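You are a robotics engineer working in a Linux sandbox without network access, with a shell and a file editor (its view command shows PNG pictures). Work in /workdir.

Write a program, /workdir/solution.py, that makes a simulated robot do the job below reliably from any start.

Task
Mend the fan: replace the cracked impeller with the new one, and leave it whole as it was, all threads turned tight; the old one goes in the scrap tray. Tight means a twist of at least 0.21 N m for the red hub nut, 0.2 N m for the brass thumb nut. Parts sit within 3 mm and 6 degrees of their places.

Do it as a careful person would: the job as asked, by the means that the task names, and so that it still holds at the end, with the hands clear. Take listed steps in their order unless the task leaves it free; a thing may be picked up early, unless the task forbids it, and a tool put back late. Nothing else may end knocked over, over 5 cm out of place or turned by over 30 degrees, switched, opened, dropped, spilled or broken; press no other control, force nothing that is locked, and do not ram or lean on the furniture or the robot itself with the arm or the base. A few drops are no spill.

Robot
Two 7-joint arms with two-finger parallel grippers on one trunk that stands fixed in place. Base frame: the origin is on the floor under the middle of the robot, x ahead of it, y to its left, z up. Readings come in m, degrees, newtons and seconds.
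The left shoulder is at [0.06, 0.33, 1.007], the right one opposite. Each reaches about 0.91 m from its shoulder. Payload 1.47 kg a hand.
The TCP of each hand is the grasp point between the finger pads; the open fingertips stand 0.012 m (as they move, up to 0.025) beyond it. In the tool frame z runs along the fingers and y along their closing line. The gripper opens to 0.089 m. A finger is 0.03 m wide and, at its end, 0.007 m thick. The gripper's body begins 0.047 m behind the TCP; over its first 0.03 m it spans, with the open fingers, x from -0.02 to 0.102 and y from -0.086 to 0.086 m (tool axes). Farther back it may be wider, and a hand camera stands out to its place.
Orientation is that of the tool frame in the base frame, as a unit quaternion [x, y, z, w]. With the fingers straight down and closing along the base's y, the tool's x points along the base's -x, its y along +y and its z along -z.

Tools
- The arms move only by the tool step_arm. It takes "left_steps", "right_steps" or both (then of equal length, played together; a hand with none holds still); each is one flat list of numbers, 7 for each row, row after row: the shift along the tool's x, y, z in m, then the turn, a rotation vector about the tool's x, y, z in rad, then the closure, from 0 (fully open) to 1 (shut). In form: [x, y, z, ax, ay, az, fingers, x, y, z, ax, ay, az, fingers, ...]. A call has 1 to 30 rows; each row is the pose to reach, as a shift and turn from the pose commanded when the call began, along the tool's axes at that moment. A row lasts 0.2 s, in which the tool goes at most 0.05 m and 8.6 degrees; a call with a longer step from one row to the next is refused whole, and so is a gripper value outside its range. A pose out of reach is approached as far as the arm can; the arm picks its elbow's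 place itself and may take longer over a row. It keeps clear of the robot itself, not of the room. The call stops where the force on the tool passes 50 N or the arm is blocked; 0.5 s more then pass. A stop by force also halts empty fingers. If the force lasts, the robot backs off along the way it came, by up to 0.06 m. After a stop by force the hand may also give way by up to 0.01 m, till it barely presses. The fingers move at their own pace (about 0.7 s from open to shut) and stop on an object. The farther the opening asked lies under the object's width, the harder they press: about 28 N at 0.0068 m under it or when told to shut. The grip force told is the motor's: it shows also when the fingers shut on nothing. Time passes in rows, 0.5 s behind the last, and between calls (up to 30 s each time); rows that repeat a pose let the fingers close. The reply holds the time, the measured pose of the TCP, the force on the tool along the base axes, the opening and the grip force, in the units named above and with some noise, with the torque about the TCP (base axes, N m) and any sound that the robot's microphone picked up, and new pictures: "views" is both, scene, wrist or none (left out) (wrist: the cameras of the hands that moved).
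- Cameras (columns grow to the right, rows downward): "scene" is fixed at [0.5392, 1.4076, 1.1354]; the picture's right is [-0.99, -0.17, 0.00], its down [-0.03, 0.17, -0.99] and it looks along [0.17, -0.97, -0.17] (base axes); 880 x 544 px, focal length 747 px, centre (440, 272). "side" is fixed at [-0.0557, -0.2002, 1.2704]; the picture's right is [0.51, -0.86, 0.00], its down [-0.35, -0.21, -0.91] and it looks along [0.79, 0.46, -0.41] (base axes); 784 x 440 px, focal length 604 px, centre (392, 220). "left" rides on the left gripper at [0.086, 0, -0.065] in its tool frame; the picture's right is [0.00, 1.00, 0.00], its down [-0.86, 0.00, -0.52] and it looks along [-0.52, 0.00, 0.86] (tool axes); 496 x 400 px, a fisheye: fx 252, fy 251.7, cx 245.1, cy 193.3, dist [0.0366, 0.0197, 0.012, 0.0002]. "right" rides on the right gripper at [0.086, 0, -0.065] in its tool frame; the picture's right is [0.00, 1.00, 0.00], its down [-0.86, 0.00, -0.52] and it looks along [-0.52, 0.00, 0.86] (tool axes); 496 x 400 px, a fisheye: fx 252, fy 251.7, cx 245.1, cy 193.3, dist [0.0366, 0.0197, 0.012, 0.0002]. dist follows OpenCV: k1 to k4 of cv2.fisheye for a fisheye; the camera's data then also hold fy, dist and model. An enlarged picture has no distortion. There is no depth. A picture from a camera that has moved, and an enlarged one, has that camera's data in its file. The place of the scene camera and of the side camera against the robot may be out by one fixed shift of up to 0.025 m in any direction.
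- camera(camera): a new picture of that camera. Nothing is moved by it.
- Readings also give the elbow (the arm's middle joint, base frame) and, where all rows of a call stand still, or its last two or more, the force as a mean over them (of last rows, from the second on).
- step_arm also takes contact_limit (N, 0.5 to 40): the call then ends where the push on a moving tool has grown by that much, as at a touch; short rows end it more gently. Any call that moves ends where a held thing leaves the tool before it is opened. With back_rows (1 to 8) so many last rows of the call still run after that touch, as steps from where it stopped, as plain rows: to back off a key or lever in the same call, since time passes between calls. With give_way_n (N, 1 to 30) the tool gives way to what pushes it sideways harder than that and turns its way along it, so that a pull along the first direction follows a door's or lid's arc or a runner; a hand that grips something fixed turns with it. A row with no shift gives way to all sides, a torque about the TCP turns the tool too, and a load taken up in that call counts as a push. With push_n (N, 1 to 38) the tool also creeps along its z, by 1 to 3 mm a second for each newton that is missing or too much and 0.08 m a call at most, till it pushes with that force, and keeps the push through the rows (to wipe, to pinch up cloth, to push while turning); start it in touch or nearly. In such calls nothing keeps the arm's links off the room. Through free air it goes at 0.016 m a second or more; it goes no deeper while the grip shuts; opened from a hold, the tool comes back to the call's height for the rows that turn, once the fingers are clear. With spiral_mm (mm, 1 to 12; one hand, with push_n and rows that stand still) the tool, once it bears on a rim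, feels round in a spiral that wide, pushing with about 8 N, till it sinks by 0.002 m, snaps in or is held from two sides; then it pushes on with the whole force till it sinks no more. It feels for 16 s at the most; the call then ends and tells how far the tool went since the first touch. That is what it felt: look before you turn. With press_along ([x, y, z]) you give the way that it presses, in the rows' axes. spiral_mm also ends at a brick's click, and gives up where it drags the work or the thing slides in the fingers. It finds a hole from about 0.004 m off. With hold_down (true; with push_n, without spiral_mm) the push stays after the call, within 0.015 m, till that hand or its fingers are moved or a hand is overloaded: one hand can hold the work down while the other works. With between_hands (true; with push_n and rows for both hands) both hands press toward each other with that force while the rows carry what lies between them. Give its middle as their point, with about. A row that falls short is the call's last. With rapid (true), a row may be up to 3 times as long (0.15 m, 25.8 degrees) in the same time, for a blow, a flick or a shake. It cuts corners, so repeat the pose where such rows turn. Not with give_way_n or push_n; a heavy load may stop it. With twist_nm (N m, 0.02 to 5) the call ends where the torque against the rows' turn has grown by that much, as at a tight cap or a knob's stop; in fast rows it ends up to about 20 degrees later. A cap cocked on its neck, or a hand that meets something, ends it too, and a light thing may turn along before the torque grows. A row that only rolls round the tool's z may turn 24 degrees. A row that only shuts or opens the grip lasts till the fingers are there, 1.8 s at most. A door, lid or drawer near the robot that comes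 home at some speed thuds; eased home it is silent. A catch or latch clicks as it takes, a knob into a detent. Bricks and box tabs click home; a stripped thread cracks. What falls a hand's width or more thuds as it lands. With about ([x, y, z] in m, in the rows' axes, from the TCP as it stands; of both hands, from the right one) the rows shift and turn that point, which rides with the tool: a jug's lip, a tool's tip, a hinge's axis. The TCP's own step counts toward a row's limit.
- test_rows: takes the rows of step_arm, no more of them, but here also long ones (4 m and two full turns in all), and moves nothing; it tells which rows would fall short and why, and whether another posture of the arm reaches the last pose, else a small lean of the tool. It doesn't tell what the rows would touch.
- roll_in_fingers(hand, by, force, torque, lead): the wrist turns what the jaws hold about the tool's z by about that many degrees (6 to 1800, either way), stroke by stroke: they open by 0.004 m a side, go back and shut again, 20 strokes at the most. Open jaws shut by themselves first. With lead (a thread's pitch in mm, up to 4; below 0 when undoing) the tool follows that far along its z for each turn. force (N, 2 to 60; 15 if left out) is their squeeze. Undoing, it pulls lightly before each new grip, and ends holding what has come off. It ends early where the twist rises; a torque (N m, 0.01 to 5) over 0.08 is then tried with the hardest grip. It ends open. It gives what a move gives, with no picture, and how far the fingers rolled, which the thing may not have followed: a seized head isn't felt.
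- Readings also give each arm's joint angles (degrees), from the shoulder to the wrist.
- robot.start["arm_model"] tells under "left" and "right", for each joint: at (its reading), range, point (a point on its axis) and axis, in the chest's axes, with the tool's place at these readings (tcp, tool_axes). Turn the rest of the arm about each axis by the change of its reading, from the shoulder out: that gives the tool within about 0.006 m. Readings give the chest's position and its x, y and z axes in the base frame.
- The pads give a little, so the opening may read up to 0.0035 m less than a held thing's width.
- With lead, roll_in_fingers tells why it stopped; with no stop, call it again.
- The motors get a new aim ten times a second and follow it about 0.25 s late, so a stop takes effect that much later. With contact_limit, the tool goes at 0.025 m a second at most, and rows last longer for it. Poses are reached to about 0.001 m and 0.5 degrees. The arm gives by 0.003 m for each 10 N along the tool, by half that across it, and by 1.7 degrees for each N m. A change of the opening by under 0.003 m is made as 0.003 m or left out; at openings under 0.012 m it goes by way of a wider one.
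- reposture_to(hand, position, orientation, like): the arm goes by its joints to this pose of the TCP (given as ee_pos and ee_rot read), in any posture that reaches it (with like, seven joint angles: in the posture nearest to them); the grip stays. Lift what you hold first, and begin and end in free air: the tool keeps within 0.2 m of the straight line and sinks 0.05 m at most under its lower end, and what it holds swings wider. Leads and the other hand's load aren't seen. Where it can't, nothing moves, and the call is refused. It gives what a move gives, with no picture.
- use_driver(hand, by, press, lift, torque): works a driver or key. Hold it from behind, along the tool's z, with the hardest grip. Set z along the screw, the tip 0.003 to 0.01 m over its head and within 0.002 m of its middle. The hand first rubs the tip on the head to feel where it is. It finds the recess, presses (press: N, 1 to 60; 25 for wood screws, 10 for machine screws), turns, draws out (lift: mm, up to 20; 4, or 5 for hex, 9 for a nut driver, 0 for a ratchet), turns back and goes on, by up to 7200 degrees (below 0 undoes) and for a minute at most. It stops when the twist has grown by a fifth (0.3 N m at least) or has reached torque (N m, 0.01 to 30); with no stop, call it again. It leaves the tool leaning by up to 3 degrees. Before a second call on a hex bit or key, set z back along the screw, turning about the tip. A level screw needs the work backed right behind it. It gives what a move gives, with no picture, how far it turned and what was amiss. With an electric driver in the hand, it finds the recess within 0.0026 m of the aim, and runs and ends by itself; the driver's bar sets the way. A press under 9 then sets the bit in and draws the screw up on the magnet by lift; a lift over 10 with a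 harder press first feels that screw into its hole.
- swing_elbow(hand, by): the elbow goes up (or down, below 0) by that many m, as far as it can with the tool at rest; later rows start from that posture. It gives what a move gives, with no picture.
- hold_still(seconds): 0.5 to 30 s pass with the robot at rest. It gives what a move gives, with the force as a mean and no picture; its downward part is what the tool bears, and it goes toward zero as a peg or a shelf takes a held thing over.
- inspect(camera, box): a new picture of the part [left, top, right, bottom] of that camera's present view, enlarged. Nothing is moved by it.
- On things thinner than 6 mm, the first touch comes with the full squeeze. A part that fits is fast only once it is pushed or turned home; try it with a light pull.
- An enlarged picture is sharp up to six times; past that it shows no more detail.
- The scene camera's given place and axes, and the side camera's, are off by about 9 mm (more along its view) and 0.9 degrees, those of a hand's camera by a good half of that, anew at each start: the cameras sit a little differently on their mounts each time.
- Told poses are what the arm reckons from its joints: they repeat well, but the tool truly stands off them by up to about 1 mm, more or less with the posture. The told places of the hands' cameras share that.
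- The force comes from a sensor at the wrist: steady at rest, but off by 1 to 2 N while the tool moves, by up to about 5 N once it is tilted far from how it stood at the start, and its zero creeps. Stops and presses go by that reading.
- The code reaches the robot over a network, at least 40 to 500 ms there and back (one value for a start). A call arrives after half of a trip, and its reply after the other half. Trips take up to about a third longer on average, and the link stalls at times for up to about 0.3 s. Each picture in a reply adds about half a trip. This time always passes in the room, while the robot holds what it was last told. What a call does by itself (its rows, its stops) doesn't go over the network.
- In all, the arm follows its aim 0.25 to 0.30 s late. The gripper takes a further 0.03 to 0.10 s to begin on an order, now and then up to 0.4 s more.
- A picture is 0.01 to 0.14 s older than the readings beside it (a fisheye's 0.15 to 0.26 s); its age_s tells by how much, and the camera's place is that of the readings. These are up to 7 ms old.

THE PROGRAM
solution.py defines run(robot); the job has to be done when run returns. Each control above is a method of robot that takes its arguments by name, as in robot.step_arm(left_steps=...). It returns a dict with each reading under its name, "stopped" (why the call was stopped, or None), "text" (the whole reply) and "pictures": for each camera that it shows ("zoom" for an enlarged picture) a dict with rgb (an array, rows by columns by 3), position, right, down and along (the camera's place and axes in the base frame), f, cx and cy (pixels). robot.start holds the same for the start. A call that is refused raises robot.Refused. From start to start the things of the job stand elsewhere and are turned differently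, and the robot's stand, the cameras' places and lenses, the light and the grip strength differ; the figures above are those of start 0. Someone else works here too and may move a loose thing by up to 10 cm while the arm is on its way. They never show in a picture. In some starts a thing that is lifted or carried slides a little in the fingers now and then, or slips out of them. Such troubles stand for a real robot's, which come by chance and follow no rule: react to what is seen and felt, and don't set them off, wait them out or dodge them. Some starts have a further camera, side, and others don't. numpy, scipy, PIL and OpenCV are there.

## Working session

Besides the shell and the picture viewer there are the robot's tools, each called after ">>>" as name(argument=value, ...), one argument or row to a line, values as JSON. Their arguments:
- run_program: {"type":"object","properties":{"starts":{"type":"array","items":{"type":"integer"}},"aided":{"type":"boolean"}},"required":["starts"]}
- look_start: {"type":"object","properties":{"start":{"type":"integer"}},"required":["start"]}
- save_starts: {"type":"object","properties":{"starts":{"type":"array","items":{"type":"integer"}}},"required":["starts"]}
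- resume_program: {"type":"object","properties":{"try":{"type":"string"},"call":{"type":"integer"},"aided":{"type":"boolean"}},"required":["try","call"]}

Start 0 reads:
time: 0.0
left_ee_pos: [0.3619, 0.2889, 1.0828]
left_ee_rot: [-0.001, 1.0, 0.001, 0.0]
left_force: [0.1, 0.0, 0.0]
left_wrist_torque: [0.0, 0.01, 0.0]
left_width: 0.0887
left_grasp_force: 0.1
left_joint angles: [70.9, -49.7, -38.5, 126.2, -28.6, 95.8, -139.4]
left_elbow: [0.026, 0.5268, 1.228]
right_ee_pos: [0.4633, 0.0033, 1.0353]
right_ee_rot: [0.001, 1.0, -0.001, 0.0]
right_force: [0.0, 0.0, -0.2]
right_wrist_torque: [0.01, 0.01, 0.0]
right_width: 0.0887
right_grasp_force: 0.1
right_joint angles: [28.1, 8.9, 12.6, 95.1, -2.0, 76.3, -138.9]
right_elbow: [0.139, -0.2751, 1.2892]
chest position: [0.0002, 0.0, 1.0071]
chest axes: [[1.0, 0.0004, 0.0], [-0.0004, 1.0, 0.0], [0.0, 0.0, 1.0]]
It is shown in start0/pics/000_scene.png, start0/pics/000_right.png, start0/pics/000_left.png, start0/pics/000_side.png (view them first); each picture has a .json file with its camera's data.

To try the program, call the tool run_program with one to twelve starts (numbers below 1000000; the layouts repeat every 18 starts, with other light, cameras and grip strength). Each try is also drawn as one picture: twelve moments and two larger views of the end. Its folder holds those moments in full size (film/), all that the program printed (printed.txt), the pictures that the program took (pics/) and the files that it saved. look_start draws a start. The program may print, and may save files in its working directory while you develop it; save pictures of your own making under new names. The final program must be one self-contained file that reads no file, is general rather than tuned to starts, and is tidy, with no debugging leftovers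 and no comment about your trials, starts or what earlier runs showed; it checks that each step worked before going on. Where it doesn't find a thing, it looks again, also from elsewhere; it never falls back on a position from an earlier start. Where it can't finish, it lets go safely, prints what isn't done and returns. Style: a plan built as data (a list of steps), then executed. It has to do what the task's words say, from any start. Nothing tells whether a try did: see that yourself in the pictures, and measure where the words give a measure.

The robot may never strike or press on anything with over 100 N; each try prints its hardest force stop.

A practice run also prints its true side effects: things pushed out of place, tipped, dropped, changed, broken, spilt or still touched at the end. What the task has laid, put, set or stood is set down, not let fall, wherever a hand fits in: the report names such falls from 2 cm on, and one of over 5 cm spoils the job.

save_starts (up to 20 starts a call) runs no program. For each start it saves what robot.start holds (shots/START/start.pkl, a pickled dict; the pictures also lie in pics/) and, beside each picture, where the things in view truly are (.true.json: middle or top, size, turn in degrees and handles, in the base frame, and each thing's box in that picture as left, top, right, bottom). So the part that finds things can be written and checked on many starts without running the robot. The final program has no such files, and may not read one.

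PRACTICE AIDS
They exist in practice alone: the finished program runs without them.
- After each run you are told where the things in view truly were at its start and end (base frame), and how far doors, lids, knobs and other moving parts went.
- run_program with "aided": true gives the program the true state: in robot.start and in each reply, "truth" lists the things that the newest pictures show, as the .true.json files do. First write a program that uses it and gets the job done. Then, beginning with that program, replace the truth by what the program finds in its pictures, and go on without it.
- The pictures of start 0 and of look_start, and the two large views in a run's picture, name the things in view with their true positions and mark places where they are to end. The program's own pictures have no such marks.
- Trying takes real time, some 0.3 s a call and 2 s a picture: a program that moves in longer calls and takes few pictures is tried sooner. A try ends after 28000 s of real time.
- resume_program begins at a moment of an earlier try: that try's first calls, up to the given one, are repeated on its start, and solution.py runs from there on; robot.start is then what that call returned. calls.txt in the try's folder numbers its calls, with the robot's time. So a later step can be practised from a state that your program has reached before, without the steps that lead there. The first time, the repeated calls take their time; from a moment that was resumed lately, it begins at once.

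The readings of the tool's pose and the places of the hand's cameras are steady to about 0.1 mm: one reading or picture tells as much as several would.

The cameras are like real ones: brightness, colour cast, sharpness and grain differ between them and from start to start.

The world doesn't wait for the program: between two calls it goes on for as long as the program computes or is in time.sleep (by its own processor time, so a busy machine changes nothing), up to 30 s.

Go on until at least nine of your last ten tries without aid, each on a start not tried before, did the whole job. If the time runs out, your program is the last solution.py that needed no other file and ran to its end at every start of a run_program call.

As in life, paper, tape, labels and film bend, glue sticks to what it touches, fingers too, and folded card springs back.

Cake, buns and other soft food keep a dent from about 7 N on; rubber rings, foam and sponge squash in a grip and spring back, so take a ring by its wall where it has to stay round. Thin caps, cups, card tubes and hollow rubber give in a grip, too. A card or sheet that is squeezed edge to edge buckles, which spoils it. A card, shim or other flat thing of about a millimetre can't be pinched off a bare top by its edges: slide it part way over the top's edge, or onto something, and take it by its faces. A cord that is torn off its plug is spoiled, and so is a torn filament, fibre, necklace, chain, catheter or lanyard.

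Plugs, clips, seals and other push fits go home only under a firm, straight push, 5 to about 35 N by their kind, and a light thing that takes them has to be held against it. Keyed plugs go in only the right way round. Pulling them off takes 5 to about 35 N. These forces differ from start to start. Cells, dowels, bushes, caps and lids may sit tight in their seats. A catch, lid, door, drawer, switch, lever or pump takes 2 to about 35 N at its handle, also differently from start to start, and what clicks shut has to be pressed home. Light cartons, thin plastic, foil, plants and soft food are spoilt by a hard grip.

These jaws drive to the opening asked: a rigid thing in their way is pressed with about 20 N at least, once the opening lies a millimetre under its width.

```bash
cd /workdir; ls -laR . | head -50; cat start0/pics/*.json; nproc; free -g; python3 -V
```

```text
.:
total 16
drwxr-xr-x  4 agent agent 4096 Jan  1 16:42 .
drwxr-xr-x 22 root  root  4096 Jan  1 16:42 ..
drwxr-xr-x  2 agent agent 4096 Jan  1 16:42 pics
drwxr-xr-x  3 agent agent 4096 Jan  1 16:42 start0

./pics:
total 8
drwxr-xr-x 2 agent agent 4096 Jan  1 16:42 .
drwxr-xr-x 4 agent agent 4096 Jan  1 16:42 ..

./start0:
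total 12
drwxr-xr-x 3 agent agent 4096 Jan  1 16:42 .
drwxr-xr-x 4 agent agent 4096 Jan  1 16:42 ..
drwxr-xr-x 2 agent agent 4096 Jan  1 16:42 pics

./start0/pics:
total 1668
drwxr-xr-x 2 agent agent   4096 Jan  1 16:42 .
drwxr-xr-x 3 agent agent   4096 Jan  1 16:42 ..
-rw-r--r-- 1 agent agent    268 Jan  1  1970 000_left.json
-rw-r--r-- 1 agent agent 292729 Jan  1  1970 000_left.png
-rw-r--r-- 1 agent agent    269 Jan  1  1970 000_right.json
-rw-r--r-- 1 agent agent 243948 Jan  1  1970 000_right.png
-rw-r--r-- 1 agent agent    198 Jan  1  1970 000_scene.json
-rw-r--r-- 1 agent agent 603575 Jan  1  1970 000_scene.png
-rw-r--r-- 1 agent agent    200 Jan  1  1970 000_side.json
-rw-r--r-- 1 agent agent 533445 Jan  1  1970 000_side.png
{"position": [0.2763, 0.2878, 1.148], "right": [-0.0022, 1.0, 0.0013], "down": [0.8549, 0.0012, 0.5188], "along": [0.5188, 0.0022, -0.8549], "f": 252.0, "cx": 245.1, "cy": 193.3, "fy": 251.7, "dist": [0.0366, 0.0197, 0.012, 0.0002], "model": "fisheye", "age_s": 0.254}{"position": [0.3772, 0.0039, 1.1001], "right": [0.0001, 1.0, -0.001], "down": [0.8553, 0.0004, 0.5181], "along": [0.5181, -0.0009, -0.8553], "f": 252.0, "cx": 245.1, "cy": 193.3, "fy": 251.7, "dist": [0.0366, 0.0197, 0.012, 0.0002], "model": "fisheye", "age_s": 0.258}{"position": [0.5392, 1.4076, 1.1354], "right": [-0.9854, -0.1701, 0.0], "down": [-0.0293, 0.1695, -0.9851], "along": [0.1675, -0.9707, -0.172], "f": 747.3, "cx": 440.0, "cy": 272.0, "age_s": 0.099}{"position": [-0.0557, -0.2002, 1.2704], "right": [0.5054, -0.8629, 0.0], "down": [-0.3518, -0.2061, -0.9131], "along": [0.7879, 0.4615, -0.4077], "f": 604.4, "cx": 392.0, "cy": 220.0, "age_s": 0.099}2
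               total        used        free      shared  buff/cache   available
Mem:               3           0           3           0           0           3
Swap:              0           0           0
Python 3.13.15
```

View /workdir/start0/pics/000_scene.png

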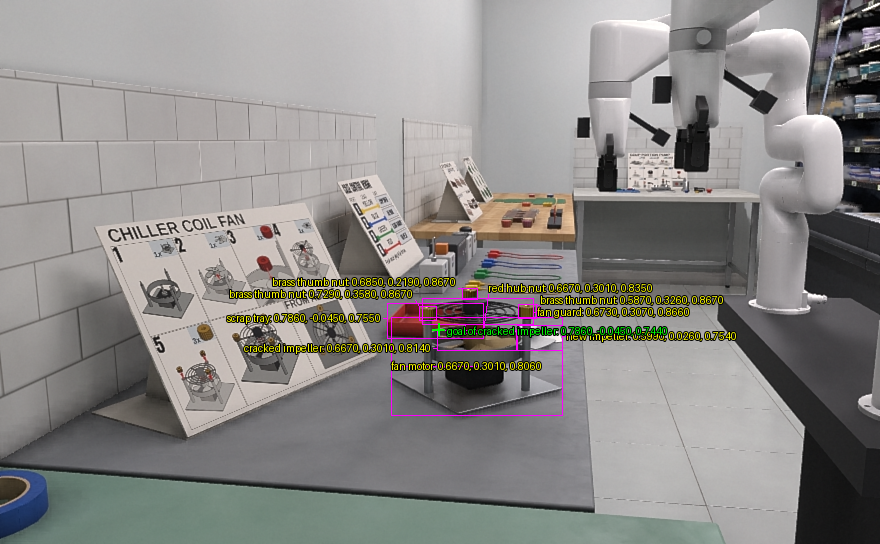

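View /workdir/start0/pics/000_right.png

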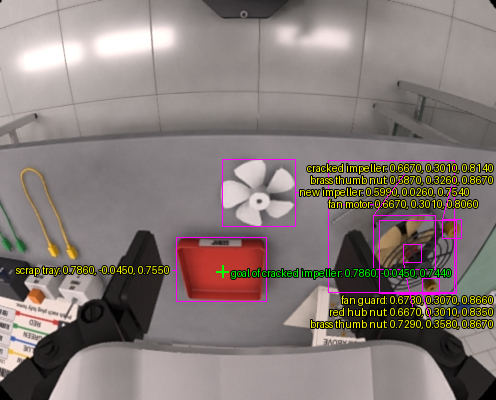

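View /workdir/start0/pics/000_left.png

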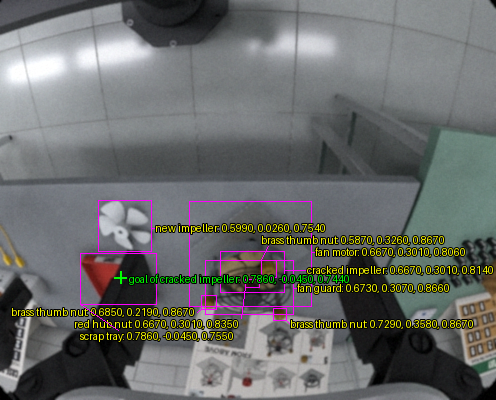

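View /workdir/start0/pics/000_side.png

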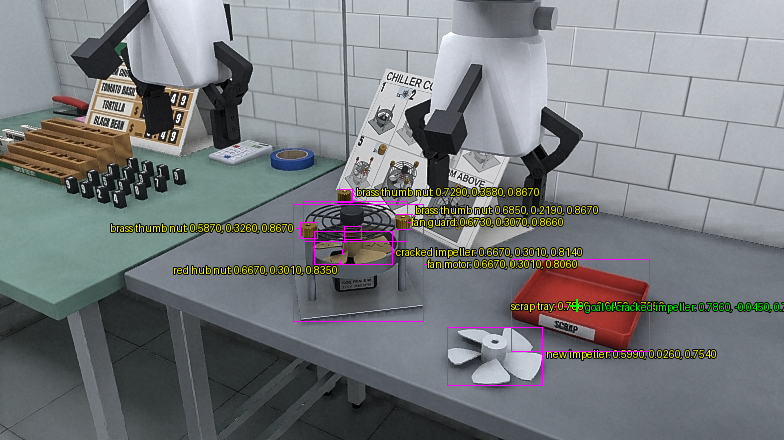

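>>> save_starts(
  starts=[0,1,2,3,4,5,6,7,8,9,10,11,12,13,14,15,16,17],
)

```text
shots/0: start.pkl, pics/000_scene.true.json, pics/000_right.true.json, pics/000_left.true.json, pics/000_side.true.json
shots/1: start.pkl, pics/000_scene.true.json, pics/000_right.true.json, pics/000_left.true.json, pics/000_side.true.json
shots/2: start.pkl, pics/000_scene.true.json, pics/000_right.true.json, pics/000_left.true.json, pics/000_side.true.json
shots/3: start.pkl, pics/000_scene.true.json, pics/000_right.true.json, pics/000_left.true.json, pics/000_side.true.json
shots/4: start.pkl, pics/000_scene.true.json, pics/000_right.true.json, pics/000_left.true.json, pics/000_side.true.json
shots/5: start.pkl, pics/000_scene.true.json, pics/000_right.true.json, pics/000_left.true.json, pics/000_side.true.json
shots/6: start.pkl, pics/000_scene.true.json, pics/000_right.true.json, pics/000_left.true.json, pics/000_side.true.json
shots/7: start.pkl, pics/000_scene.true.json, pics/000_right.true.json, pics/000_left.true.json, pics/000_side.true.json
shots/8: start.pkl, pics/000_scene.true.json, pics/000_right.true.json, pics/000_left.true.json, pics/000_side.true.json
shots/9: start.pkl, pics/000_scene.true.json, pics/000_right.true.json, pics/000_left.true.json, pics/000_side.true.json
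shots/10: start.pkl, pics/000_scene.true.json, pics/000_right.true.json, pics/000_left.true.json, pics/000_side.true.json
shots/11: start.pkl, pics/000_scene.true.json, pics/000_right.true.json, pics/000_left.true.json, pics/000_side.true.json
shots/12: start.pkl, pics/000_scene.true.json, pics/000_right.true.json, pics/000_left.true.json, pics/000_side.true.json
shots/13: start.pkl, pics/000_scene.true.json, pics/000_right.true.json, pics/000_left.true.json, pics/000_side.true.json
shots/14: start.pkl, pics/000_scene.true.json, pics/000_right.true.json, pics/000_left.true.json, pics/000_side.true.json
shots/15: start.pkl, pics/000_scene.true.json, pics/000_right.true.json, pics/000_left.true.json, pics/000_side.true.json
shots/16: start.pkl, pics/000_scene.true.json, pics/000_right.true.json, pics/000_left.true.json, pics/000_side.true.json
shots/17: start.pkl, pics/000_scene.true.json, pics/000_right.true.json, pics/000_left.true.json, pics/000_side.true.json
```

```bash
cd /workdir; ls shots/0 shots/0/pics; cat shots/0/pics/000_scene.true.json; echo; python3 -c "
import pickle,pprint
s=pickle.load(open('shots/0/start.pkl','rb'))
for k,v in s.items():
    if k=='pictures':
        for c,p in v.items():
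            print(c,{a:(b if a!='rgb' else b.shape) for a,b in p.items()})
    else:
        print(k); pprint.pprint(v)
"; pip list 2>/dev/null
```

```text
shots/0:
pics
start.pkl

shots/0/pics:
000_left.json
000_left.png
000_left.true.json
000_right.json
000_right.png
000_right.true.json
000_scene.json
000_scene.png
000_scene.true.json
000_side.json
000_side.png
000_side.true.json
{"time_s": 0.0, "things": [{"name": "fan motor", "centre": [0.667, 0.301, 0.806], "size": [0.19, 0.19, 0.132], "yaw": -47.0, "tilt": 0, "foot_top_z": [0.74, 0.872], "box": [391, 317, 562, 415]}, {"name": "new impeller", "centre": [0.599, 0.026, 0.754], "size": [0.126, 0.126, 0.028], "yaw": -100.0, "tilt": 0, "foot_top_z": [0.74, 0.768], "box": [517, 325, 562, 350]}, {"name": "fan guard", "centre": [0.673, 0.307, 0.866], "size": [0.163, 0.168, 0.02], "yaw": -47.0, "tilt": 0, "foot_top_z": [0.856, 0.876], "box": [422, 298, 533, 324]}, {"name": "red hub nut", "centre": [0.667, 0.301, 0.835], "size": [0.028, 0.028, 0.015], "yaw": -47.0, "tilt": 0, "foot_top_z": [0.828, 0.843], "box": [465, 324, 484, 333]}, {"name": "brass thumb nut", "centre": [0.729, 0.358, 0.867], "size": [0.025, 0.025, 0.015], "yaw": -47.0, "tilt": 0, "foot_top_z": [0.86, 0.875], "box": [419, 306, 436, 320]}, {"name": "brass thumb nut", "centre": [0.587, 0.326, 0.867], "size": [0.025, 0.025, 0.015], "yaw": -47.0, "tilt": 0, "foot_top_z": [0.86, 0.875], "box": [518, 304, 536, 318]}, {"name": "brass thumb nut", "centre": [0.685, 0.219, 0.867], "size": [0.025, 0.025, 0.015], "yaw": -47.0, "tilt": 0, "foot_top_z": [0.86, 0.875], "box": [462, 288, 477, 299]}, {"name": "cracked impeller", "centre": [0.667, 0.301, 0.814], "size": [0.126, 0.126, 0.028], "yaw": -47.0, "tilt": 0, "foot_top_z": [0.8, 0.828], "box": [437, 330, 516, 350]},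 {"name": "scrap", "top": [0.786, -0.045, 0.744], "size": [0.164, 0.164], "yaw": -90.0}, {"name": "scrap tray", "centre": [0.786, -0.045, 0.755], "size": [0.17, 0.17, 0.03], "yaw": -90.0, "tilt": 0, "foot_top_z": [0.74, 0.77], "box": [387, 303, 483, 338]}]}
stopped
None
text
('time: 0.0\n'
 'left_ee_pos: [0.3619, 0.2889, 1.0828]\n'
 'left_ee_rot: [-0.001, 1.0, 0.001, 0.0]\n'
 'left_force: [0.1, 0.0, 0.0]\n'
 'left_wrist_torque: [0.0, 0.01, 0.0]\n'
 'left_width: 0.0887\n'
 'left_grasp_force: 0.1\n'
 'left_joint angles: [70.9, -49.7, -38.5, 126.2, -28.6, 95.8, -139.4]\n'
 'left_elbow: [0.026, 0.5268, 1.228]\n'
 'right_ee_pos: [0.4633, 0.0033, 1.0353]\n'
 'right_ee_rot: [0.001, 1.0, -0.001, 0.0]\n'
 'right_force: [0.0, 0.0, -0.2]\n'
 'right_wrist_torque: [0.01, 0.01, 0.0]\n'
 'right_width: 0.0887\n'
 'right_grasp_force: 0.1\n'
 'right_joint angles: [28.1, 8.9, 12.6, 95.1, -2.0, 76.3, -138.9]\n'
 'right_elbow: [0.139, -0.2751, 1.2892]\n'
 'chest position: [0.0002, 0.0, 1.0071]\n'
 'chest axes: [[1.0, 0.0004, 0.0], [-0.0004, 1.0, 0.0], [0.0, 0.0, 1.0]]')
time
0.0
left_ee_pos
[0.3619, 0.2889, 1.0828]
left_ee_rot
[-0.001, 1.0, 0.001, 0.0]
left_force
[0.1, 0.0, 0.0]
left_wrist_torque
[0.0, 0.01, 0.0]
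left_width
0.0887
left_grasp_force
0.1
left_joint angles
[70.9, -49.7, -38.5, 126.2, -28.6, 95.8, -139.4]
left_elbow
[0.026, 0.5268, 1.228]
right_ee_pos
[0.4633, 0.0033, 1.0353]
right_ee_rot
[0.001, 1.0, -0.001, 0.0]
right_force
[0.0, 0.0, -0.2]
right_wrist_torque
[0.01, 0.01, 0.0]
right_width
0.0887
right_grasp_force
0.1
right_joint angles
[28.1, 8.9, 12.6, 95.1, -2.0, 76.3, -138.9]
right_elbow
[0.139, -0.2751, 1.2892]
chest position
[0.0002, 0.0, 1.0071]
chest axes
[[1.0, 0.0004, 0.0], [-0.0004, 1.0, 0.0], [0.0, 0.0, 1.0]]
scene {'position': array([0.5392, 1.4076, 1.1354]), 'right': array([-0.9854, -0.1701,  0.    ]), 'down': array([-0.0293,  0.1695, -0.9851]), 'along': array([ 0.1675, -0.9707, -0.172 ]), 'f': 747.3, 'cx': 440.0, 'cy': 272.0, 'age_s': 0.099, 'rgb': (544, 880, 3)}
right {'position': array([0.3772, 0.0039, 1.1001]), 'right': array([ 1.e-04,  1.e+00, -1.e-03]), 'down': array([8.553e-01, 4.000e-04, 5.181e-01]), 'along': array([ 0.5181, -0.0009, -0.8553]), 'f': 252.0, 'cx': 245.1, 'cy': 193.3, 'fy': 251.7, 'dist': array([0.0366, 0.0197, 0.012 , 0.0002]), 'model': 'fisheye', 'age_s': 0.258, 'rgb': (400, 496, 3)}
left {'position': array([0.2763, 0.2878, 1.148 ]), 'right': array([-0.0022,  1.    ,  0.0013]), 'down': array([0.8549, 0.0012, 0.5188]), 'along': array([ 0.5188,  0.0022, -0.8549]), 'f': 252.0, 'cx': 245.1, 'cy': 193.3, 'fy': 251.7, 'dist': array([0.0366, 0.0197, 0.012 , 0.0002]), 'model': 'fisheye', 'age_s': 0.254, 'rgb': (400, 496, 3)}
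side {'position': array([-0.0557, -0.2002,  1.2704]), 'right': array([ 0.5054, -0.8629,  0.    ]), 'down': array([-0.3518, -0.2061, -0.9131]), 'along': array([ 0.7879,  0.4615, -0.4077]), 'f': 604.4, 'cx': 392.0, 'cy': 220.0, 'age_s': 0.099, 'rgb': (440, 784, 3)}
arm_model
{'left': {'at': [70.92, -49.75, -38.51, 126.2, -28.59, 95.78, -139.35],
          'axis': [[0.0, 0.0, -1.0],
                   [0.945, 0.3269, 0.0],
                   [0.2495, -0.7213, -0.6461],
                   [0.6079, 0.636, -0.4753],
                   [-0.7556, 0.6473, -0.1003],
                   [0.6505, 0.7595, 0.0011],
                   [-0.0004, -0.001, 1.0]],
          'point': [[0.06, 0.33, 0.0],
                    [0.06, 0.33, 0.0],
                    [-0.0131, 0.5413, 0.1893],
                    [0.0265, 0.5269, 0.2207],
                    [0.3042, 0.3378, 0.3228],
                    [0.3042, 0.3378, 0.3228],
                    [0.3619, 0.2885, 0.2257]],
          'range': [[-175.0, 175.0],
                    [-116.0, 118.0],
                    [-175.0, 175.0],
                    [-3.0, 181.0],
                    [-175.0, 175.0],
                    [-95.0, 178.0],
                    [-175.0, 175.0]],
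          'slides': [False, False, False, False, False, False, False],
          'tcp': [0.362, 0.2886, 0.0759],
          'tool_axes': [[-1.0, -0.0012, -0.0004],
                        [-0.0012, 1.0, 0.001],
                        [0.0004, 0.001, -1.0]]},
 'right': {'at': [28.05, 8.91, 12.61, 95.05, -2.03, 76.32, -138.91],
           'axis': [[0.0, 0.0, 1.0],
                    [-0.4703, 0.8825, 0.0],
                    [0.1366, 0.0728, 0.9879],
                    [-0.6494, 0.7597, 0.0338],
                    [0.7332, 0.6372, -0.2375],
                    [-0.6561, 0.7547, -0.0006],
                    [-0.0004, -0.0012, -1.0]],
           'point': [[0.06, -0.33, 0.0],
                     [0.06, -0.33, 0.0],
                     [0.1, -0.3087, 0.2895],
                     [0.1393, -0.2747, 0.2815],
                     [0.4061, -0.0465, 0.2754],
                     [0.4061, -0.0465, 0.2754],
                     [0.4634, 0.0033, 0.1783]],
           'range': [[-175.0, 175.0],
                     [-116.0, 118.0],
                     [-175.0, 175.0],
                     [-3.0, 181.0],
                     [-175.0, 175.0],
                     [-95.0, 178.0],
                     [-175.0, 175.0]],
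           'slides': [False, False, False, False, False, False, False],
           'tcp': [0.4633, 0.0031, 0.0285],
           'tool_axes': [[-1.0, 0.0014, 0.0004],
                         [0.0014, 1.0, -0.0012],
                         [-0.0004, -0.0012, -1.0]]}}
```

```bash
cd /workdir; python3 -c "
import pickle,json,glob
for i in range(18):
    s=pickle.load(open(f'shots/{i}/start.pkl','rb'))
    T={}
    for f in sorted(glob.glob(f'shots/{i}/pics/*.true.json')):
        for t in json.load(open(f))['things']:
            c=t.get('centre',t.get('top'))
            T[(t['name'],tuple(c))]=t
    print('---',i,list(s['pictures']),'L',s['left_ee_pos'],s['left_ee_rot'],'R',s['right_ee_pos'],s['right_ee_rot'],'chest',s['chest position'], s['chest axes'][0])
    for (n,c),t in sorted(T.items()):
        print('   ',n,c,t['size'],t['yaw'],t.get('foot_top_z'))
"; python3 -c "import cv2,scipy,numpy,PIL;print(cv2.__version__,scipy.__version__,numpy.__version__,PIL.__version__)"; python3 -c "import matplotlib"; python3 -c "import torch"; python3 -c "import mujoco"; python3 -c "import sklearn"
```

```text
--- 0 ['scene', 'right', 'left', 'side'] L [0.3619, 0.2889, 1.0828] [-0.001, 1.0, 0.001, 0.0] R [0.4633, 0.0033, 1.0353] [0.001, 1.0, -0.001, 0.0] chest [0.0002, 0.0, 1.0071] [1.0, 0.0004, 0.0]
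    brass thumb nut (0.587, 0.326, 0.867) [0.025, 0.025, 0.015] -47.0 [0.86, 0.875]
    brass thumb nut (0.685, 0.219, 0.867) [0.025, 0.025, 0.015] -47.0 [0.86, 0.875]
    brass thumb nut (0.729, 0.358, 0.867) [0.025, 0.025, 0.015] -47.0 [0.86, 0.875]
    cracked impeller (0.667, 0.301, 0.814) [0.126, 0.126, 0.028] -47.0 [0.8, 0.828]
    fan guard (0.673, 0.307, 0.866) [0.163, 0.168, 0.02] -47.0 [0.856, 0.876]
    fan motor (0.667, 0.301, 0.806) [0.19, 0.19, 0.132] -47.0 [0.74, 0.872]
    new impeller (0.599, 0.026, 0.754) [0.126, 0.126, 0.028] -100.0 [0.74, 0.768]
    red hub nut (0.667, 0.301, 0.835) [0.028, 0.028, 0.015] -47.0 [0.828, 0.843]
    scrap (0.786, -0.045, 0.744) [0.164, 0.164] -90.0 None
    scrap tray (0.786, -0.045, 0.755) [0.17, 0.17, 0.03] -90.0 [0.74, 0.77]
--- 1 ['scene', 'right', 'left', 'side'] L [0.3782, 0.2668, 1.1301] [-0.001, 1.0, -0.001, 0.0] R [0.4542, -0.0898, 1.0455] [0.0, 1.0, 0.0, 0.0] chest [-0.0, -0.0001, 1.007] [1.0, 0.0004, 0.0]
    brass thumb nut (0.632, 0.115, 0.867) [0.025, 0.025, 0.015] -103.0 [0.86, 0.875]
    brass thumb nut (0.664, 0.257, 0.867) [0.025, 0.025, 0.015] -103.0 [0.86, 0.875]
    brass thumb nut (0.771, 0.158, 0.867) [0.025, 0.025, 0.015] -103.0 [0.86, 0.875]
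    cracked impeller (0.689, 0.177, 0.814) [0.126, 0.126, 0.028] -103.0 [0.8, 0.828]
    fan guard (0.697, 0.175, 0.866) [0.163, 0.168, 0.02] -103.0 [0.856, 0.876]
    fan motor (0.689, 0.177, 0.806) [0.19, 0.19, 0.132] -103.0 [0.74, 0.872]
    new impeller (0.546, -0.194, 0.754) [0.126, 0.126, 0.028] -110.0 [0.74, 0.768]
    red hub nut (0.689, 0.177, 0.835) [0.028, 0.028, 0.015] -103.0 [0.828, 0.843]
    scrap (0.736, -0.145, 0.744) [0.164, 0.164] -90.0 None
    scrap tray (0.736, -0.145, 0.755) [0.17, 0.17, 0.03] -90.0 [0.74, 0.77]
--- 2 ['scene', 'right', 'left', 'side'] L [0.3547, 0.1654, 1.0983] [-0.001, 1.0, 0.0, 0.0] R [0.3719, -0.1223, 1.1195] [-0.001, 1.0, 0.0, 0.0] chest [0.0001, -0.0001, 1.007] [1.0, 0.0004, 0.0]
    brass thumb nut (0.548, 0.042, 0.867) [0.025, 0.025, 0.015] -137.0 [0.86, 0.875]
    brass thumb nut (0.655, 0.141, 0.867) [0.025, 0.025, 0.015] -137.0 [0.86, 0.875]
    brass thumb nut (0.688, -0.001, 0.867) [0.025, 0.025, 0.015] -137.0 [0.86, 0.875]
    cracked impeller (0.63, 0.061, 0.814) [0.126, 0.126, 0.028] -137.0 [0.8, 0.828]
    fan guard (0.636, 0.054, 0.866) [0.163, 0.168, 0.02] -137.0 [0.856, 0.876]
    fan motor (0.63, 0.061, 0.806) [0.19, 0.19, 0.132] -137.0 [0.74, 0.872]
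    new impeller (0.492, -0.209, 0.754) [0.126, 0.126, 0.028] -5.0 [0.74, 0.768]
    red hub nut (0.63, 0.061, 0.835) [0.028, 0.028, 0.015] -137.0 [0.828, 0.843]
    scrap (0.686, -0.245, 0.744) [0.164, 0.164] -90.0 None
--- 3 ['scene', 'right', 'left', 'side'] L [0.4136, 0.4196, 1.0509] [0.0, 1.0, 0.001, 0.0] R [0.3909, 0.0226, 1.1296] [0.0, 1.0, 0.0, 0.0] chest [0.0001, 0.0001, 1.0071] [1.0, 0.0004, 0.0]
    brass thumb nut (0.509, 0.298, 0.867) [0.025, 0.025, 0.015] -31.0 [0.86, 0.875]
    brass thumb nut (0.633, 0.222, 0.867) [0.025, 0.025, 0.015] -31.0 [0.86, 0.875]
    brass thumb nut (0.636, 0.368, 0.867) [0.025, 0.025, 0.015] -31.0 [0.86, 0.875]
    cracked impeller (0.592, 0.296, 0.814) [0.126, 0.126, 0.028] -31.0 [0.8, 0.828]
    fan guard (0.597, 0.303, 0.866) [0.163, 0.168, 0.02] -31.0 [0.856, 0.876]
    fan motor (0.593, 0.296, 0.806) [0.19, 0.19, 0.132] -31.0 [0.74, 0.872]
    new impeller (0.49, 0.002, 0.754) [0.126, 0.126, 0.028] 26.0 [0.74, 0.768]
    red hub nut (0.593, 0.296, 0.835) [0.028, 0.028, 0.015] -31.0 [0.828, 0.843]
    scrap (0.716, -0.043, 0.744) [0.164, 0.164] 131.0 None
--- 4 ['scene', 'right', 'left', 'side'] L [0.4172, 0.3329, 1.1343] [0.0, 1.0, 0.0, 0.0] R [0.3842, -0.0756, 1.1133] [0.001, 1.0, 0.0, 0.001] chest [0.0001, -0.0002, 1.0069] [1.0, 0.0, 0.0]
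    brass thumb nut (0.647, 0.116, 0.867) [0.025, 0.025, 0.015] -103.0 [0.86, 0.875]
    brass thumb nut (0.679, 0.258, 0.867) [0.025, 0.025, 0.015] -103.0 [0.86, 0.875]
    brass thumb nut (0.786, 0.16, 0.867) [0.025, 0.025, 0.015] -103.0 [0.86, 0.875]
    cracked impeller (0.704, 0.178, 0.814) [0.126, 0.126, 0.028] -103.0 [0.8, 0.828]
    fan guard (0.713, 0.176, 0.866) [0.163, 0.168, 0.02] -103.0 [0.856, 0.876]
    fan motor (0.704, 0.178, 0.806) [0.19, 0.19, 0.132] -103.0 [0.74, 0.872]
    new impeller (0.488, 0.097, 0.754) [0.126, 0.126, 0.028] 65.0 [0.74, 0.768]
    red hub nut (0.704, 0.178, 0.835) [0.028, 0.028, 0.015] -103.0 [0.828, 0.843]
    scrap (0.578, -0.136, 0.744) [0.164, 0.164] 24.0 None
    scrap tray (0.578, -0.136, 0.755) [0.17, 0.17, 0.03] 24.0 [0.74, 0.77]
--- 5 ['scene', 'right', 'left', 'side'] L [0.3726, 0.2742, 1.1022] [0.002, 1.0, 0.0, 0.001] R [0.3857, -0.066, 1.1236] [0.0, 1.0, 0.0, 0.0] chest [-0.0001, 0.0002, 1.0069] [1.0, 0.0, 0.0]
    brass thumb nut (0.449, 0.252, 0.867) [0.025, 0.025, 0.015] -67.0 [0.86, 0.875]
    brass thumb nut (0.505, 0.117, 0.867) [0.025, 0.025, 0.015] -67.0 [0.86, 0.875]
    brass thumb nut (0.593, 0.233, 0.867) [0.025, 0.025, 0.015] -67.0 [0.86, 0.875]
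    cracked impeller (0.515, 0.201, 0.814) [0.126, 0.126, 0.028] -67.0 [0.8, 0.828]
    fan guard (0.524, 0.204, 0.866) [0.163, 0.168, 0.02] -67.0 [0.856, 0.876]
    fan motor (0.515, 0.201, 0.806) [0.19, 0.19, 0.132] -67.0 [0.74, 0.872]
    new impeller (0.369, -0.061, 0.754) [0.126, 0.126, 0.028] 108.0 [0.74, 0.768]
    red hub nut (0.515, 0.201, 0.835) [0.028, 0.028, 0.015] -67.0 [0.828, 0.843]
    scrap (0.586, -0.145, 0.744) [0.164, 0.164] -90.0 None
    scrap tray (0.586, -0.145, 0.755) [0.17, 0.17, 0.03] -90.0 [0.74, 0.77]
--- 6 ['scene', 'right', 'left', 'side'] L [0.39, 0.4582, 1.0585] [0.0, 1.0, 0.0, 0.0] R [0.4626, -0.0237, 1.1102] [0.0, 1.0, -0.001, 0.001] chest [-0.0, -0.0003, 1.0071] [1.0, 0.0, 0.0]
    brass thumb nut (0.529, 0.291, 0.867) [0.025, 0.025, 0.015] -107.0 [0.86, 0.875]
    brass thumb nut (0.572, 0.43, 0.867) [0.025, 0.025, 0.015] -107.0 [0.86, 0.875]
    brass thumb nut (0.671, 0.323, 0.867) [0.025, 0.025, 0.015] -107.0 [0.86, 0.875]
    cracked impeller (0.591, 0.348, 0.814) [0.126, 0.126, 0.028] -107.0 [0.8, 0.828]
    fan guard (0.599, 0.345, 0.866) [0.163, 0.168, 0.02] -107.0 [0.856, 0.876]
    fan motor (0.59, 0.348, 0.806) [0.19, 0.19, 0.132] -107.0 [0.74, 0.872]
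    new impeller (0.452, 0.12, 0.754) [0.126, 0.126, 0.028] 164.0 [0.74, 0.768]
    red hub nut (0.59, 0.348, 0.835) [0.028, 0.028, 0.015] -107.0 [0.828, 0.843]
    scrap (0.636, -0.095, 0.744) [0.164, 0.164] -90.0 None
    scrap tray (0.636, -0.095, 0.755) [0.17, 0.17, 0.03] -90.0 [0.74, 0.77]
--- 7 ['scene', 'right', 'left', 'side'] L [0.4054, 0.2237, 1.0984] [-0.001, 1.0, 0.0, 0.001] R [0.385, -0.0721, 1.066] [0.0, 1.0, 0.0, 0.0] chest [0.0001, 0.0001, 1.0069] [1.0, 0.0004, 0.0]
    brass thumb nut (0.602, 0.076, 0.867) [0.025, 0.025, 0.015] -98.0 [0.86, 0.875]
    brass thumb nut (0.623, 0.22, 0.867) [0.025, 0.025, 0.015] -98.0 [0.86, 0.875]
    brass thumb nut (0.737, 0.13, 0.867) [0.025, 0.025, 0.015] -98.0 [0.86, 0.875]
    cracked impeller (0.654, 0.143, 0.814) [0.126, 0.126, 0.028] -98.0 [0.8, 0.828]
    fan guard (0.663, 0.141, 0.866) [0.163, 0.168, 0.02] -98.0 [0.856, 0.876]
    fan motor (0.654, 0.142, 0.806) [0.19, 0.19, 0.132] -98.0 [0.74, 0.872]
    new impeller (0.541, -0.157, 0.754) [0.126, 0.126, 0.028] 30.0 [0.74, 0.768]
    red hub nut (0.654, 0.142, 0.835) [0.028, 0.028, 0.015] -98.0 [0.828, 0.843]
    scrap (0.736, -0.095, 0.744) [0.164, 0.164] -90.0 None
--- 8 ['scene', 'right', 'left', 'side'] L [0.4343, 0.1591, 1.0433] [0.0, 1.0, 0.0, 0.0] R [0.4232, -0.1867, 1.0446] [0.0, 1.0, 0.0, 0.0] chest [0.0, 0.0, 1.007] [1.0, 0.0004, 0.0]
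    brass thumb nut (0.417, -0.024, 0.867) [0.025, 0.025, 0.015] -109.0 [0.86, 0.875]
    brass thumb nut (0.464, 0.114, 0.867) [0.025, 0.025, 0.015] -109.0 [0.86, 0.875]
    brass thumb nut (0.56, 0.004, 0.867) [0.025, 0.025, 0.015] -109.0 [0.86, 0.875]
    cracked impeller (0.48, 0.032, 0.814) [0.126, 0.126, 0.028] -109.0 [0.8, 0.828]
    fan guard (0.488, 0.029, 0.866) [0.163, 0.168, 0.02] -109.0 [0.856, 0.876]
    fan motor (0.48, 0.031, 0.806) [0.19, 0.19, 0.132] -109.0 [0.74, 0.872]
    leaflet (0.75, 0.141, 0.873) [0.42, 0.193, 0.265] -99.0 [0.74, 1.005]
    new impeller (0.356, -0.231, 0.754) [0.126, 0.126, 0.028] -58.0 [0.74, 0.768]
    red hub nut (0.48, 0.031, 0.835) [0.028, 0.028, 0.015] -109.0 [0.828, 0.843]
    scrap (0.586, -0.195, 0.744) [0.164, 0.164] -90.0 None
    scrap tray (0.586, -0.195, 0.755) [0.17, 0.17, 0.03] -90.0 [0.74, 0.77]
--- 9 ['scene', 'right', 'left', 'side'] L [0.3416, 0.312, 1.1243] [0.0, 1.0, 0.0, 0.001] R [0.576, -0.083, 1.035] [0.0, 1.0, 0.0, 0.001] chest [-0.0001, -0.0002, 1.007] [1.0, 0.0004, 0.0]
    brass thumb nut (0.477, 0.22, 0.867) [0.025, 0.025, 0.015] -41.0 [0.86, 0.875]
    brass thumb nut (0.586, 0.125, 0.867) [0.025, 0.025, 0.015] -41.0 [0.86, 0.875]
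    brass thumb nut (0.614, 0.268, 0.867) [0.025, 0.025, 0.015] -41.0 [0.86, 0.875]
    cracked impeller (0.559, 0.205, 0.814) [0.126, 0.126, 0.028] -41.0 [0.8, 0.828]
    fan guard (0.565, 0.211, 0.866) [0.163, 0.168, 0.02] -41.0 [0.856, 0.876]
    fan motor (0.559, 0.204, 0.806) [0.19, 0.19, 0.132] -41.0 [0.74, 0.872]
    new impeller (0.484, -0.096, 0.754) [0.126, 0.126, 0.028] -25.0 [0.74, 0.768]
    red hub nut (0.559, 0.204, 0.835) [0.028, 0.028, 0.015] -41.0 [0.828, 0.843]
    scrap (0.686, -0.145, 0.744) [0.164, 0.164] -90.0 None
    scrap tray (0.686, -0.145, 0.755) [0.17, 0.17, 0.03] -90.0 [0.74, 0.77]
--- 10 ['scene', 'right', 'left', 'side'] L [0.3822, 0.2613, 1.1089] [0.0, 1.0, 0.001, 0.0] R [0.3858, -0.0679, 1.1228] [0.0, 1.0, 0.0, 0.0] chest [0.0, -0.0002, 1.0069] [1.0, 0.0, 0.0]
    brass thumb nut (0.442, 0.141, 0.867) [0.025, 0.025, 0.015] -17.0 [0.86, 0.875]
    brass thumb nut (0.548, 0.241, 0.867) [0.025, 0.025, 0.015] -17.0 [0.86, 0.875]
    brass thumb nut (0.581, 0.099, 0.867) [0.025, 0.025, 0.015] -17.0 [0.86, 0.875]
    cracked impeller (0.523, 0.16, 0.814) [0.126, 0.126, 0.028] -17.0 [0.8, 0.828]
    fan guard (0.526, 0.169, 0.866) [0.163, 0.168, 0.02] -17.0 [0.856, 0.876]
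    fan motor (0.524, 0.16, 0.806) [0.19, 0.19, 0.132] -17.0 [0.74, 0.872]
    new impeller (0.398, -0.143, 0.754) [0.126, 0.126, 0.028] 120.0 [0.74, 0.768]
    red hub nut (0.524, 0.16, 0.835) [0.028, 0.028, 0.015] -17.0 [0.828, 0.843]
    scrap (0.586, -0.095, 0.744) [0.164, 0.164] -90.0 None
    scrap tray (0.586, -0.095, 0.755) [0.17, 0.17, 0.03] -90.0 [0.74, 0.77]
--- 11 ['scene', 'right', 'left', 'side'] L [0.3655, 0.2845, 1.089] [0.001, 1.0, 0.0, 0.002] R [0.4597, -0.0526, 1.0361] [0.0, 1.0, 0.0, 0.0] chest [-0.0001, 0.0001, 1.0071] [1.0, 0.0, 0.0]
    brass thumb nut (0.545, 0.31, 0.867) [0.025, 0.025, 0.015] -64.0 [0.86, 0.875]
    brass thumb nut (0.61, 0.18, 0.867) [0.025, 0.025, 0.015] -64.0 [0.86, 0.875]
    brass thumb nut (0.691, 0.301, 0.867) [0.025, 0.025, 0.015] -64.0 [0.86, 0.875]
    cracked impeller (0.615, 0.264, 0.814) [0.126, 0.126, 0.028] -64.0 [0.8, 0.828]
    fan guard (0.623, 0.267, 0.866) [0.163, 0.168, 0.02] -64.0 [0.856, 0.876]
    fan motor (0.615, 0.264, 0.806) [0.19, 0.19, 0.132] -64.0 [0.74, 0.872]
    new impeller (0.447, 0.028, 0.754) [0.126, 0.126, 0.028] -121.0 [0.74, 0.768]
    red hub nut (0.615, 0.264, 0.835) [0.028, 0.028, 0.015] -64.0 [0.828, 0.843]
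    scrap (0.647, -0.054, 0.744) [0.164, 0.164] -86.0 None
    scrap tray (0.647, -0.054, 0.755) [0.17, 0.17, 0.03] -86.0 [0.74, 0.77]
--- 12 ['scene', 'right', 'left', 'side'] L [0.3705, 0.1283, 1.1203] [-0.002, 1.0, 0.0, 0.001] R [0.4234, -0.1869, 1.0394] [-0.001, 1.0, 0.0, 0.0] chest [0.0001, 0.0001, 1.0069] [1.0, 0.0004, 0.0]
    brass thumb nut (0.64, -0.004, 0.867) [0.025, 0.025, 0.015] -97.0 [0.86, 0.875]
    brass thumb nut (0.657, 0.14, 0.867) [0.025, 0.025, 0.015] -97.0 [0.86, 0.875]
    brass thumb nut (0.773, 0.053, 0.867) [0.025, 0.025, 0.015] -97.0 [0.86, 0.875]
    cracked impeller (0.69, 0.064, 0.814) [0.126, 0.126, 0.028] -97.0 [0.8, 0.828]
    fan guard (0.699, 0.062, 0.866) [0.163, 0.168, 0.02] -97.0 [0.856, 0.876]
    fan motor (0.69, 0.063, 0.806) [0.19, 0.19, 0.132] -97.0 [0.74, 0.872]
    new impeller (0.537, -0.244, 0.754) [0.126, 0.126, 0.028] -43.0 [0.74, 0.768]
    red hub nut (0.69, 0.063, 0.835) [0.028, 0.028, 0.015] -97.0 [0.828, 0.843]
    scrap (0.736, -0.245, 0.744) [0.164, 0.164] -90.0 None
    scrap tray (0.736, -0.245, 0.755) [0.17, 0.17, 0.03] -90.0 [0.74, 0.77]
--- 13 ['scene', 'right', 'left', 'side'] L [0.3325, 0.2066, 1.1175] [0.0, 1.0, 0.0, -0.001] R [0.3697, -0.1282, 1.1129] [0.0, 1.0, 0.0, 0.0] chest [-0.0, 0.0001, 1.0067] [1.0, 0.0, 0.0]
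    brass thumb nut (0.587, 0.167, 0.867) [0.025, 0.025, 0.015] -65.0 [0.86, 0.875]
    brass thumb nut (0.649, 0.035, 0.867) [0.025, 0.025, 0.015] -65.0 [0.86, 0.875]
    brass thumb nut (0.732, 0.154, 0.867) [0.025, 0.025, 0.015] -65.0 [0.86, 0.875]
    cracked impeller (0.656, 0.119, 0.814) [0.126, 0.126, 0.028] -65.0 [0.8, 0.828]
    fan guard (0.664, 0.122, 0.866) [0.163, 0.168, 0.02] -65.0 [0.856, 0.876]
    fan motor (0.656, 0.119, 0.806) [0.19, 0.19, 0.132] -65.0 [0.74, 0.872]
    new impeller (0.462, -0.161, 0.754) [0.126, 0.126, 0.028] 65.0 [0.74, 0.768]
    red hub nut (0.656, 0.119, 0.835) [0.028, 0.028, 0.015] -65.0 [0.828, 0.843]
    scrap (0.686, -0.245, 0.744) [0.164, 0.164] -90.0 None
--- 14 ['scene', 'right', 'left', 'side'] L [0.411, 0.2131, 1.0668] [0.001, 1.0, 0.0, 0.001] R [0.3829, -0.0843, 1.1286] [0.002, 1.0, 0.001, 0.0] chest [-0.0, -0.0002, 1.0071] [1.0, 0.0, 0.0]
    brass thumb nut (0.533, 0.108, 0.867) [0.025, 0.025, 0.015] -138.0 [0.86, 0.875]
    brass thumb nut (0.641, 0.205, 0.867) [0.025, 0.025, 0.015] -138.0 [0.86, 0.875]
    brass thumb nut (0.672, 0.063, 0.867) [0.025, 0.025, 0.015] -138.0 [0.86, 0.875]
    cracked impeller (0.616, 0.126, 0.814) [0.126, 0.126, 0.028] -138.0 [0.8, 0.828]
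    fan guard (0.621, 0.119, 0.866) [0.163, 0.168, 0.02] -138.0 [0.856, 0.876]
    fan motor (0.616, 0.125, 0.806) [0.19, 0.19, 0.132] -138.0 [0.74, 0.872]
    new impeller (0.507, -0.1, 0.754) [0.126, 0.126, 0.028] -2.0 [0.74, 0.768]
    red hub nut (0.616, 0.125, 0.835) [0.028, 0.028, 0.015] -138.0 [0.828, 0.843]
    scrap (0.461, -0.296, 0.744) [0.164, 0.164] -16.0 None
    scrap tray (0.461, -0.296, 0.755) [0.17, 0.17, 0.03] -16.0 [0.74, 0.77]
--- 15 ['scene', 'right', 'left', 'side'] L [0.3993, 0.2336, 1.0599] [-0.002, 1.0, -0.001, -0.002] R [0.3901, -0.033, 1.0486] [-0.002, 1.0, 0.0, 0.001] chest [0.0, 0.0, 1.007] [1.0, 0.0004, 0.0]
    brass thumb nut (0.545, 0.172, 0.867) [0.025, 0.025, 0.015] -133.0 [0.86, 0.875]
    brass thumb nut (0.645, 0.278, 0.867) [0.025, 0.025, 0.015] -133.0 [0.86, 0.875]
    brass thumb nut (0.687, 0.139, 0.867) [0.025, 0.025, 0.015] -133.0 [0.86, 0.875]
    cracked impeller (0.626, 0.197, 0.814) [0.126, 0.126, 0.028] -133.0 [0.8, 0.828]
    fan guard (0.632, 0.191, 0.866) [0.163, 0.168, 0.02] -133.0 [0.856, 0.876]
    fan motor (0.626, 0.197, 0.806) [0.19, 0.19, 0.132] -133.0 [0.74, 0.872]
    new impeller (0.478, -0.053, 0.754) [0.126, 0.126, 0.028] 39.0 [0.74, 0.768]
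    red hub nut (0.626, 0.197, 0.835) [0.028, 0.028, 0.015] -133.0 [0.828, 0.843]
    scrap (0.686, -0.095, 0.744) [0.164, 0.164] -90.0 None
    scrap tray (0.686, -0.095, 0.755) [0.17, 0.17, 0.03] -90.0 [0.74, 0.77]
--- 16 ['scene', 'right', 'left', 'side'] L [0.4185, 0.1972, 1.0398] [0.001, 1.0, -0.001, 0.001] R [0.3493, -0.1763, 1.1184] [0.0, 1.0, 0.0, 0.0] chest [0.0, -0.0001, 1.007] [1.0, 0.0, 0.0]
    brass thumb nut (0.571, 0.127, 0.867) [0.025, 0.025, 0.015] -80.0 [0.86, 0.875]
    brass thumb nut (0.597, -0.016, 0.867) [0.025, 0.025, 0.015] -80.0 [0.86, 0.875]
    brass thumb nut (0.708, 0.078, 0.867) [0.025, 0.025, 0.015] -80.0 [0.86, 0.875]
    cracked impeller (0.626, 0.063, 0.814) [0.126, 0.126, 0.028] -80.0 [0.8, 0.828]
    fan guard (0.634, 0.064, 0.866) [0.163, 0.168, 0.02] -80.0 [0.856, 0.876]
    fan motor (0.626, 0.063, 0.806) [0.19, 0.19, 0.132] -80.0 [0.74, 0.872]
    new impeller (0.43, -0.167, 0.754) [0.126, 0.126, 0.028] 2.0 [0.74, 0.768]
    red hub nut (0.626, 0.063, 0.835) [0.028, 0.028, 0.015] -80.0 [0.828, 0.843]
    scrap (0.636, -0.195, 0.744) [0.164, 0.164] -90.0 None
--- 17 ['scene', 'right', 'left', 'side'] L [0.4173, 0.4866, 1.0597] [-0.001, 1.0, 0.001, 0.001] R [0.3919, -0.0032, 1.124] [0.0, 1.0, -0.001, 0.0] chest [-0.0001, 0.0, 1.0069] [1.0, 0.0004, 0.0]
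    brass thumb nut (0.573, 0.391, 0.867) [0.025, 0.025, 0.015] -86.0 [0.86, 0.875]
    brass thumb nut (0.583, 0.246, 0.867) [0.025, 0.025, 0.015] -86.0 [0.86, 0.875]
    brass thumb nut (0.704, 0.327, 0.867) [0.025, 0.025, 0.015] -86.0 [0.86, 0.875]
    cracked impeller (0.62, 0.321, 0.814) [0.126, 0.126, 0.028] -86.0 [0.8, 0.828]
    fan guard (0.629, 0.322, 0.866) [0.163, 0.168, 0.02] -86.0 [0.856, 0.876]
    fan motor (0.62, 0.321, 0.806) [0.19, 0.19, 0.132] -86.0 [0.74, 0.872]
    new impeller (0.449, 0.058, 0.754) [0.126, 0.126, 0.028] -158.0 [0.74, 0.768]
    red hub nut (0.62, 0.321, 0.835) [0.028, 0.028, 0.015] -86.0 [0.828, 0.843]
    scrap (0.636, -0.045, 0.744) [0.164, 0.164] -90.0 None
4.12.0 1.16.1 2.3.5 12.3.0Traceback (most recent call last):
  File "<string>", line 1, in <module>
    import matplotlib
ModuleNotFoundError: No module named 'matplotlib'
Traceback (most recent call last):
  File "<string>", line 1, in <module>
    import torch
ModuleNotFoundError: No module named 'torch'
Traceback (most recent call last):
  File "<string>", line 1, in <module>
    import sklearn
ModuleNotFoundError: No module named 'sklearn'
```

```bash
cd /workdir; mkdir -p dev; cat > dev/montage.py <<'E'
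import pickle,cv2,numpy as np,sys
for cam in ['scene','side','left','right']:
  for part in range(2):
    ims=[]
    for i in range(part*9,part*9+9):
        s=pickle.load(open(f'shots/{i}/start.pkl','rb'))
        im=s['pictures'][cam]['rgb'][:,:,::-1].copy()
        if cam in('scene','side'): im=cv2.resize(im,(640,380),interpolation=cv2.INTER_AREA)
        cv2.putText(im,str(i),(10,30),0,1,(0,255,255),2)
        ims.append(im)
    cv2.imwrite(f'dev/m_{cam}_{part}.png',np.vstack([np.hstack(ims[r*3:r*3+3]) for r in range(3)]))
E
python3 dev/montage.py
```

```text
(no output)
```

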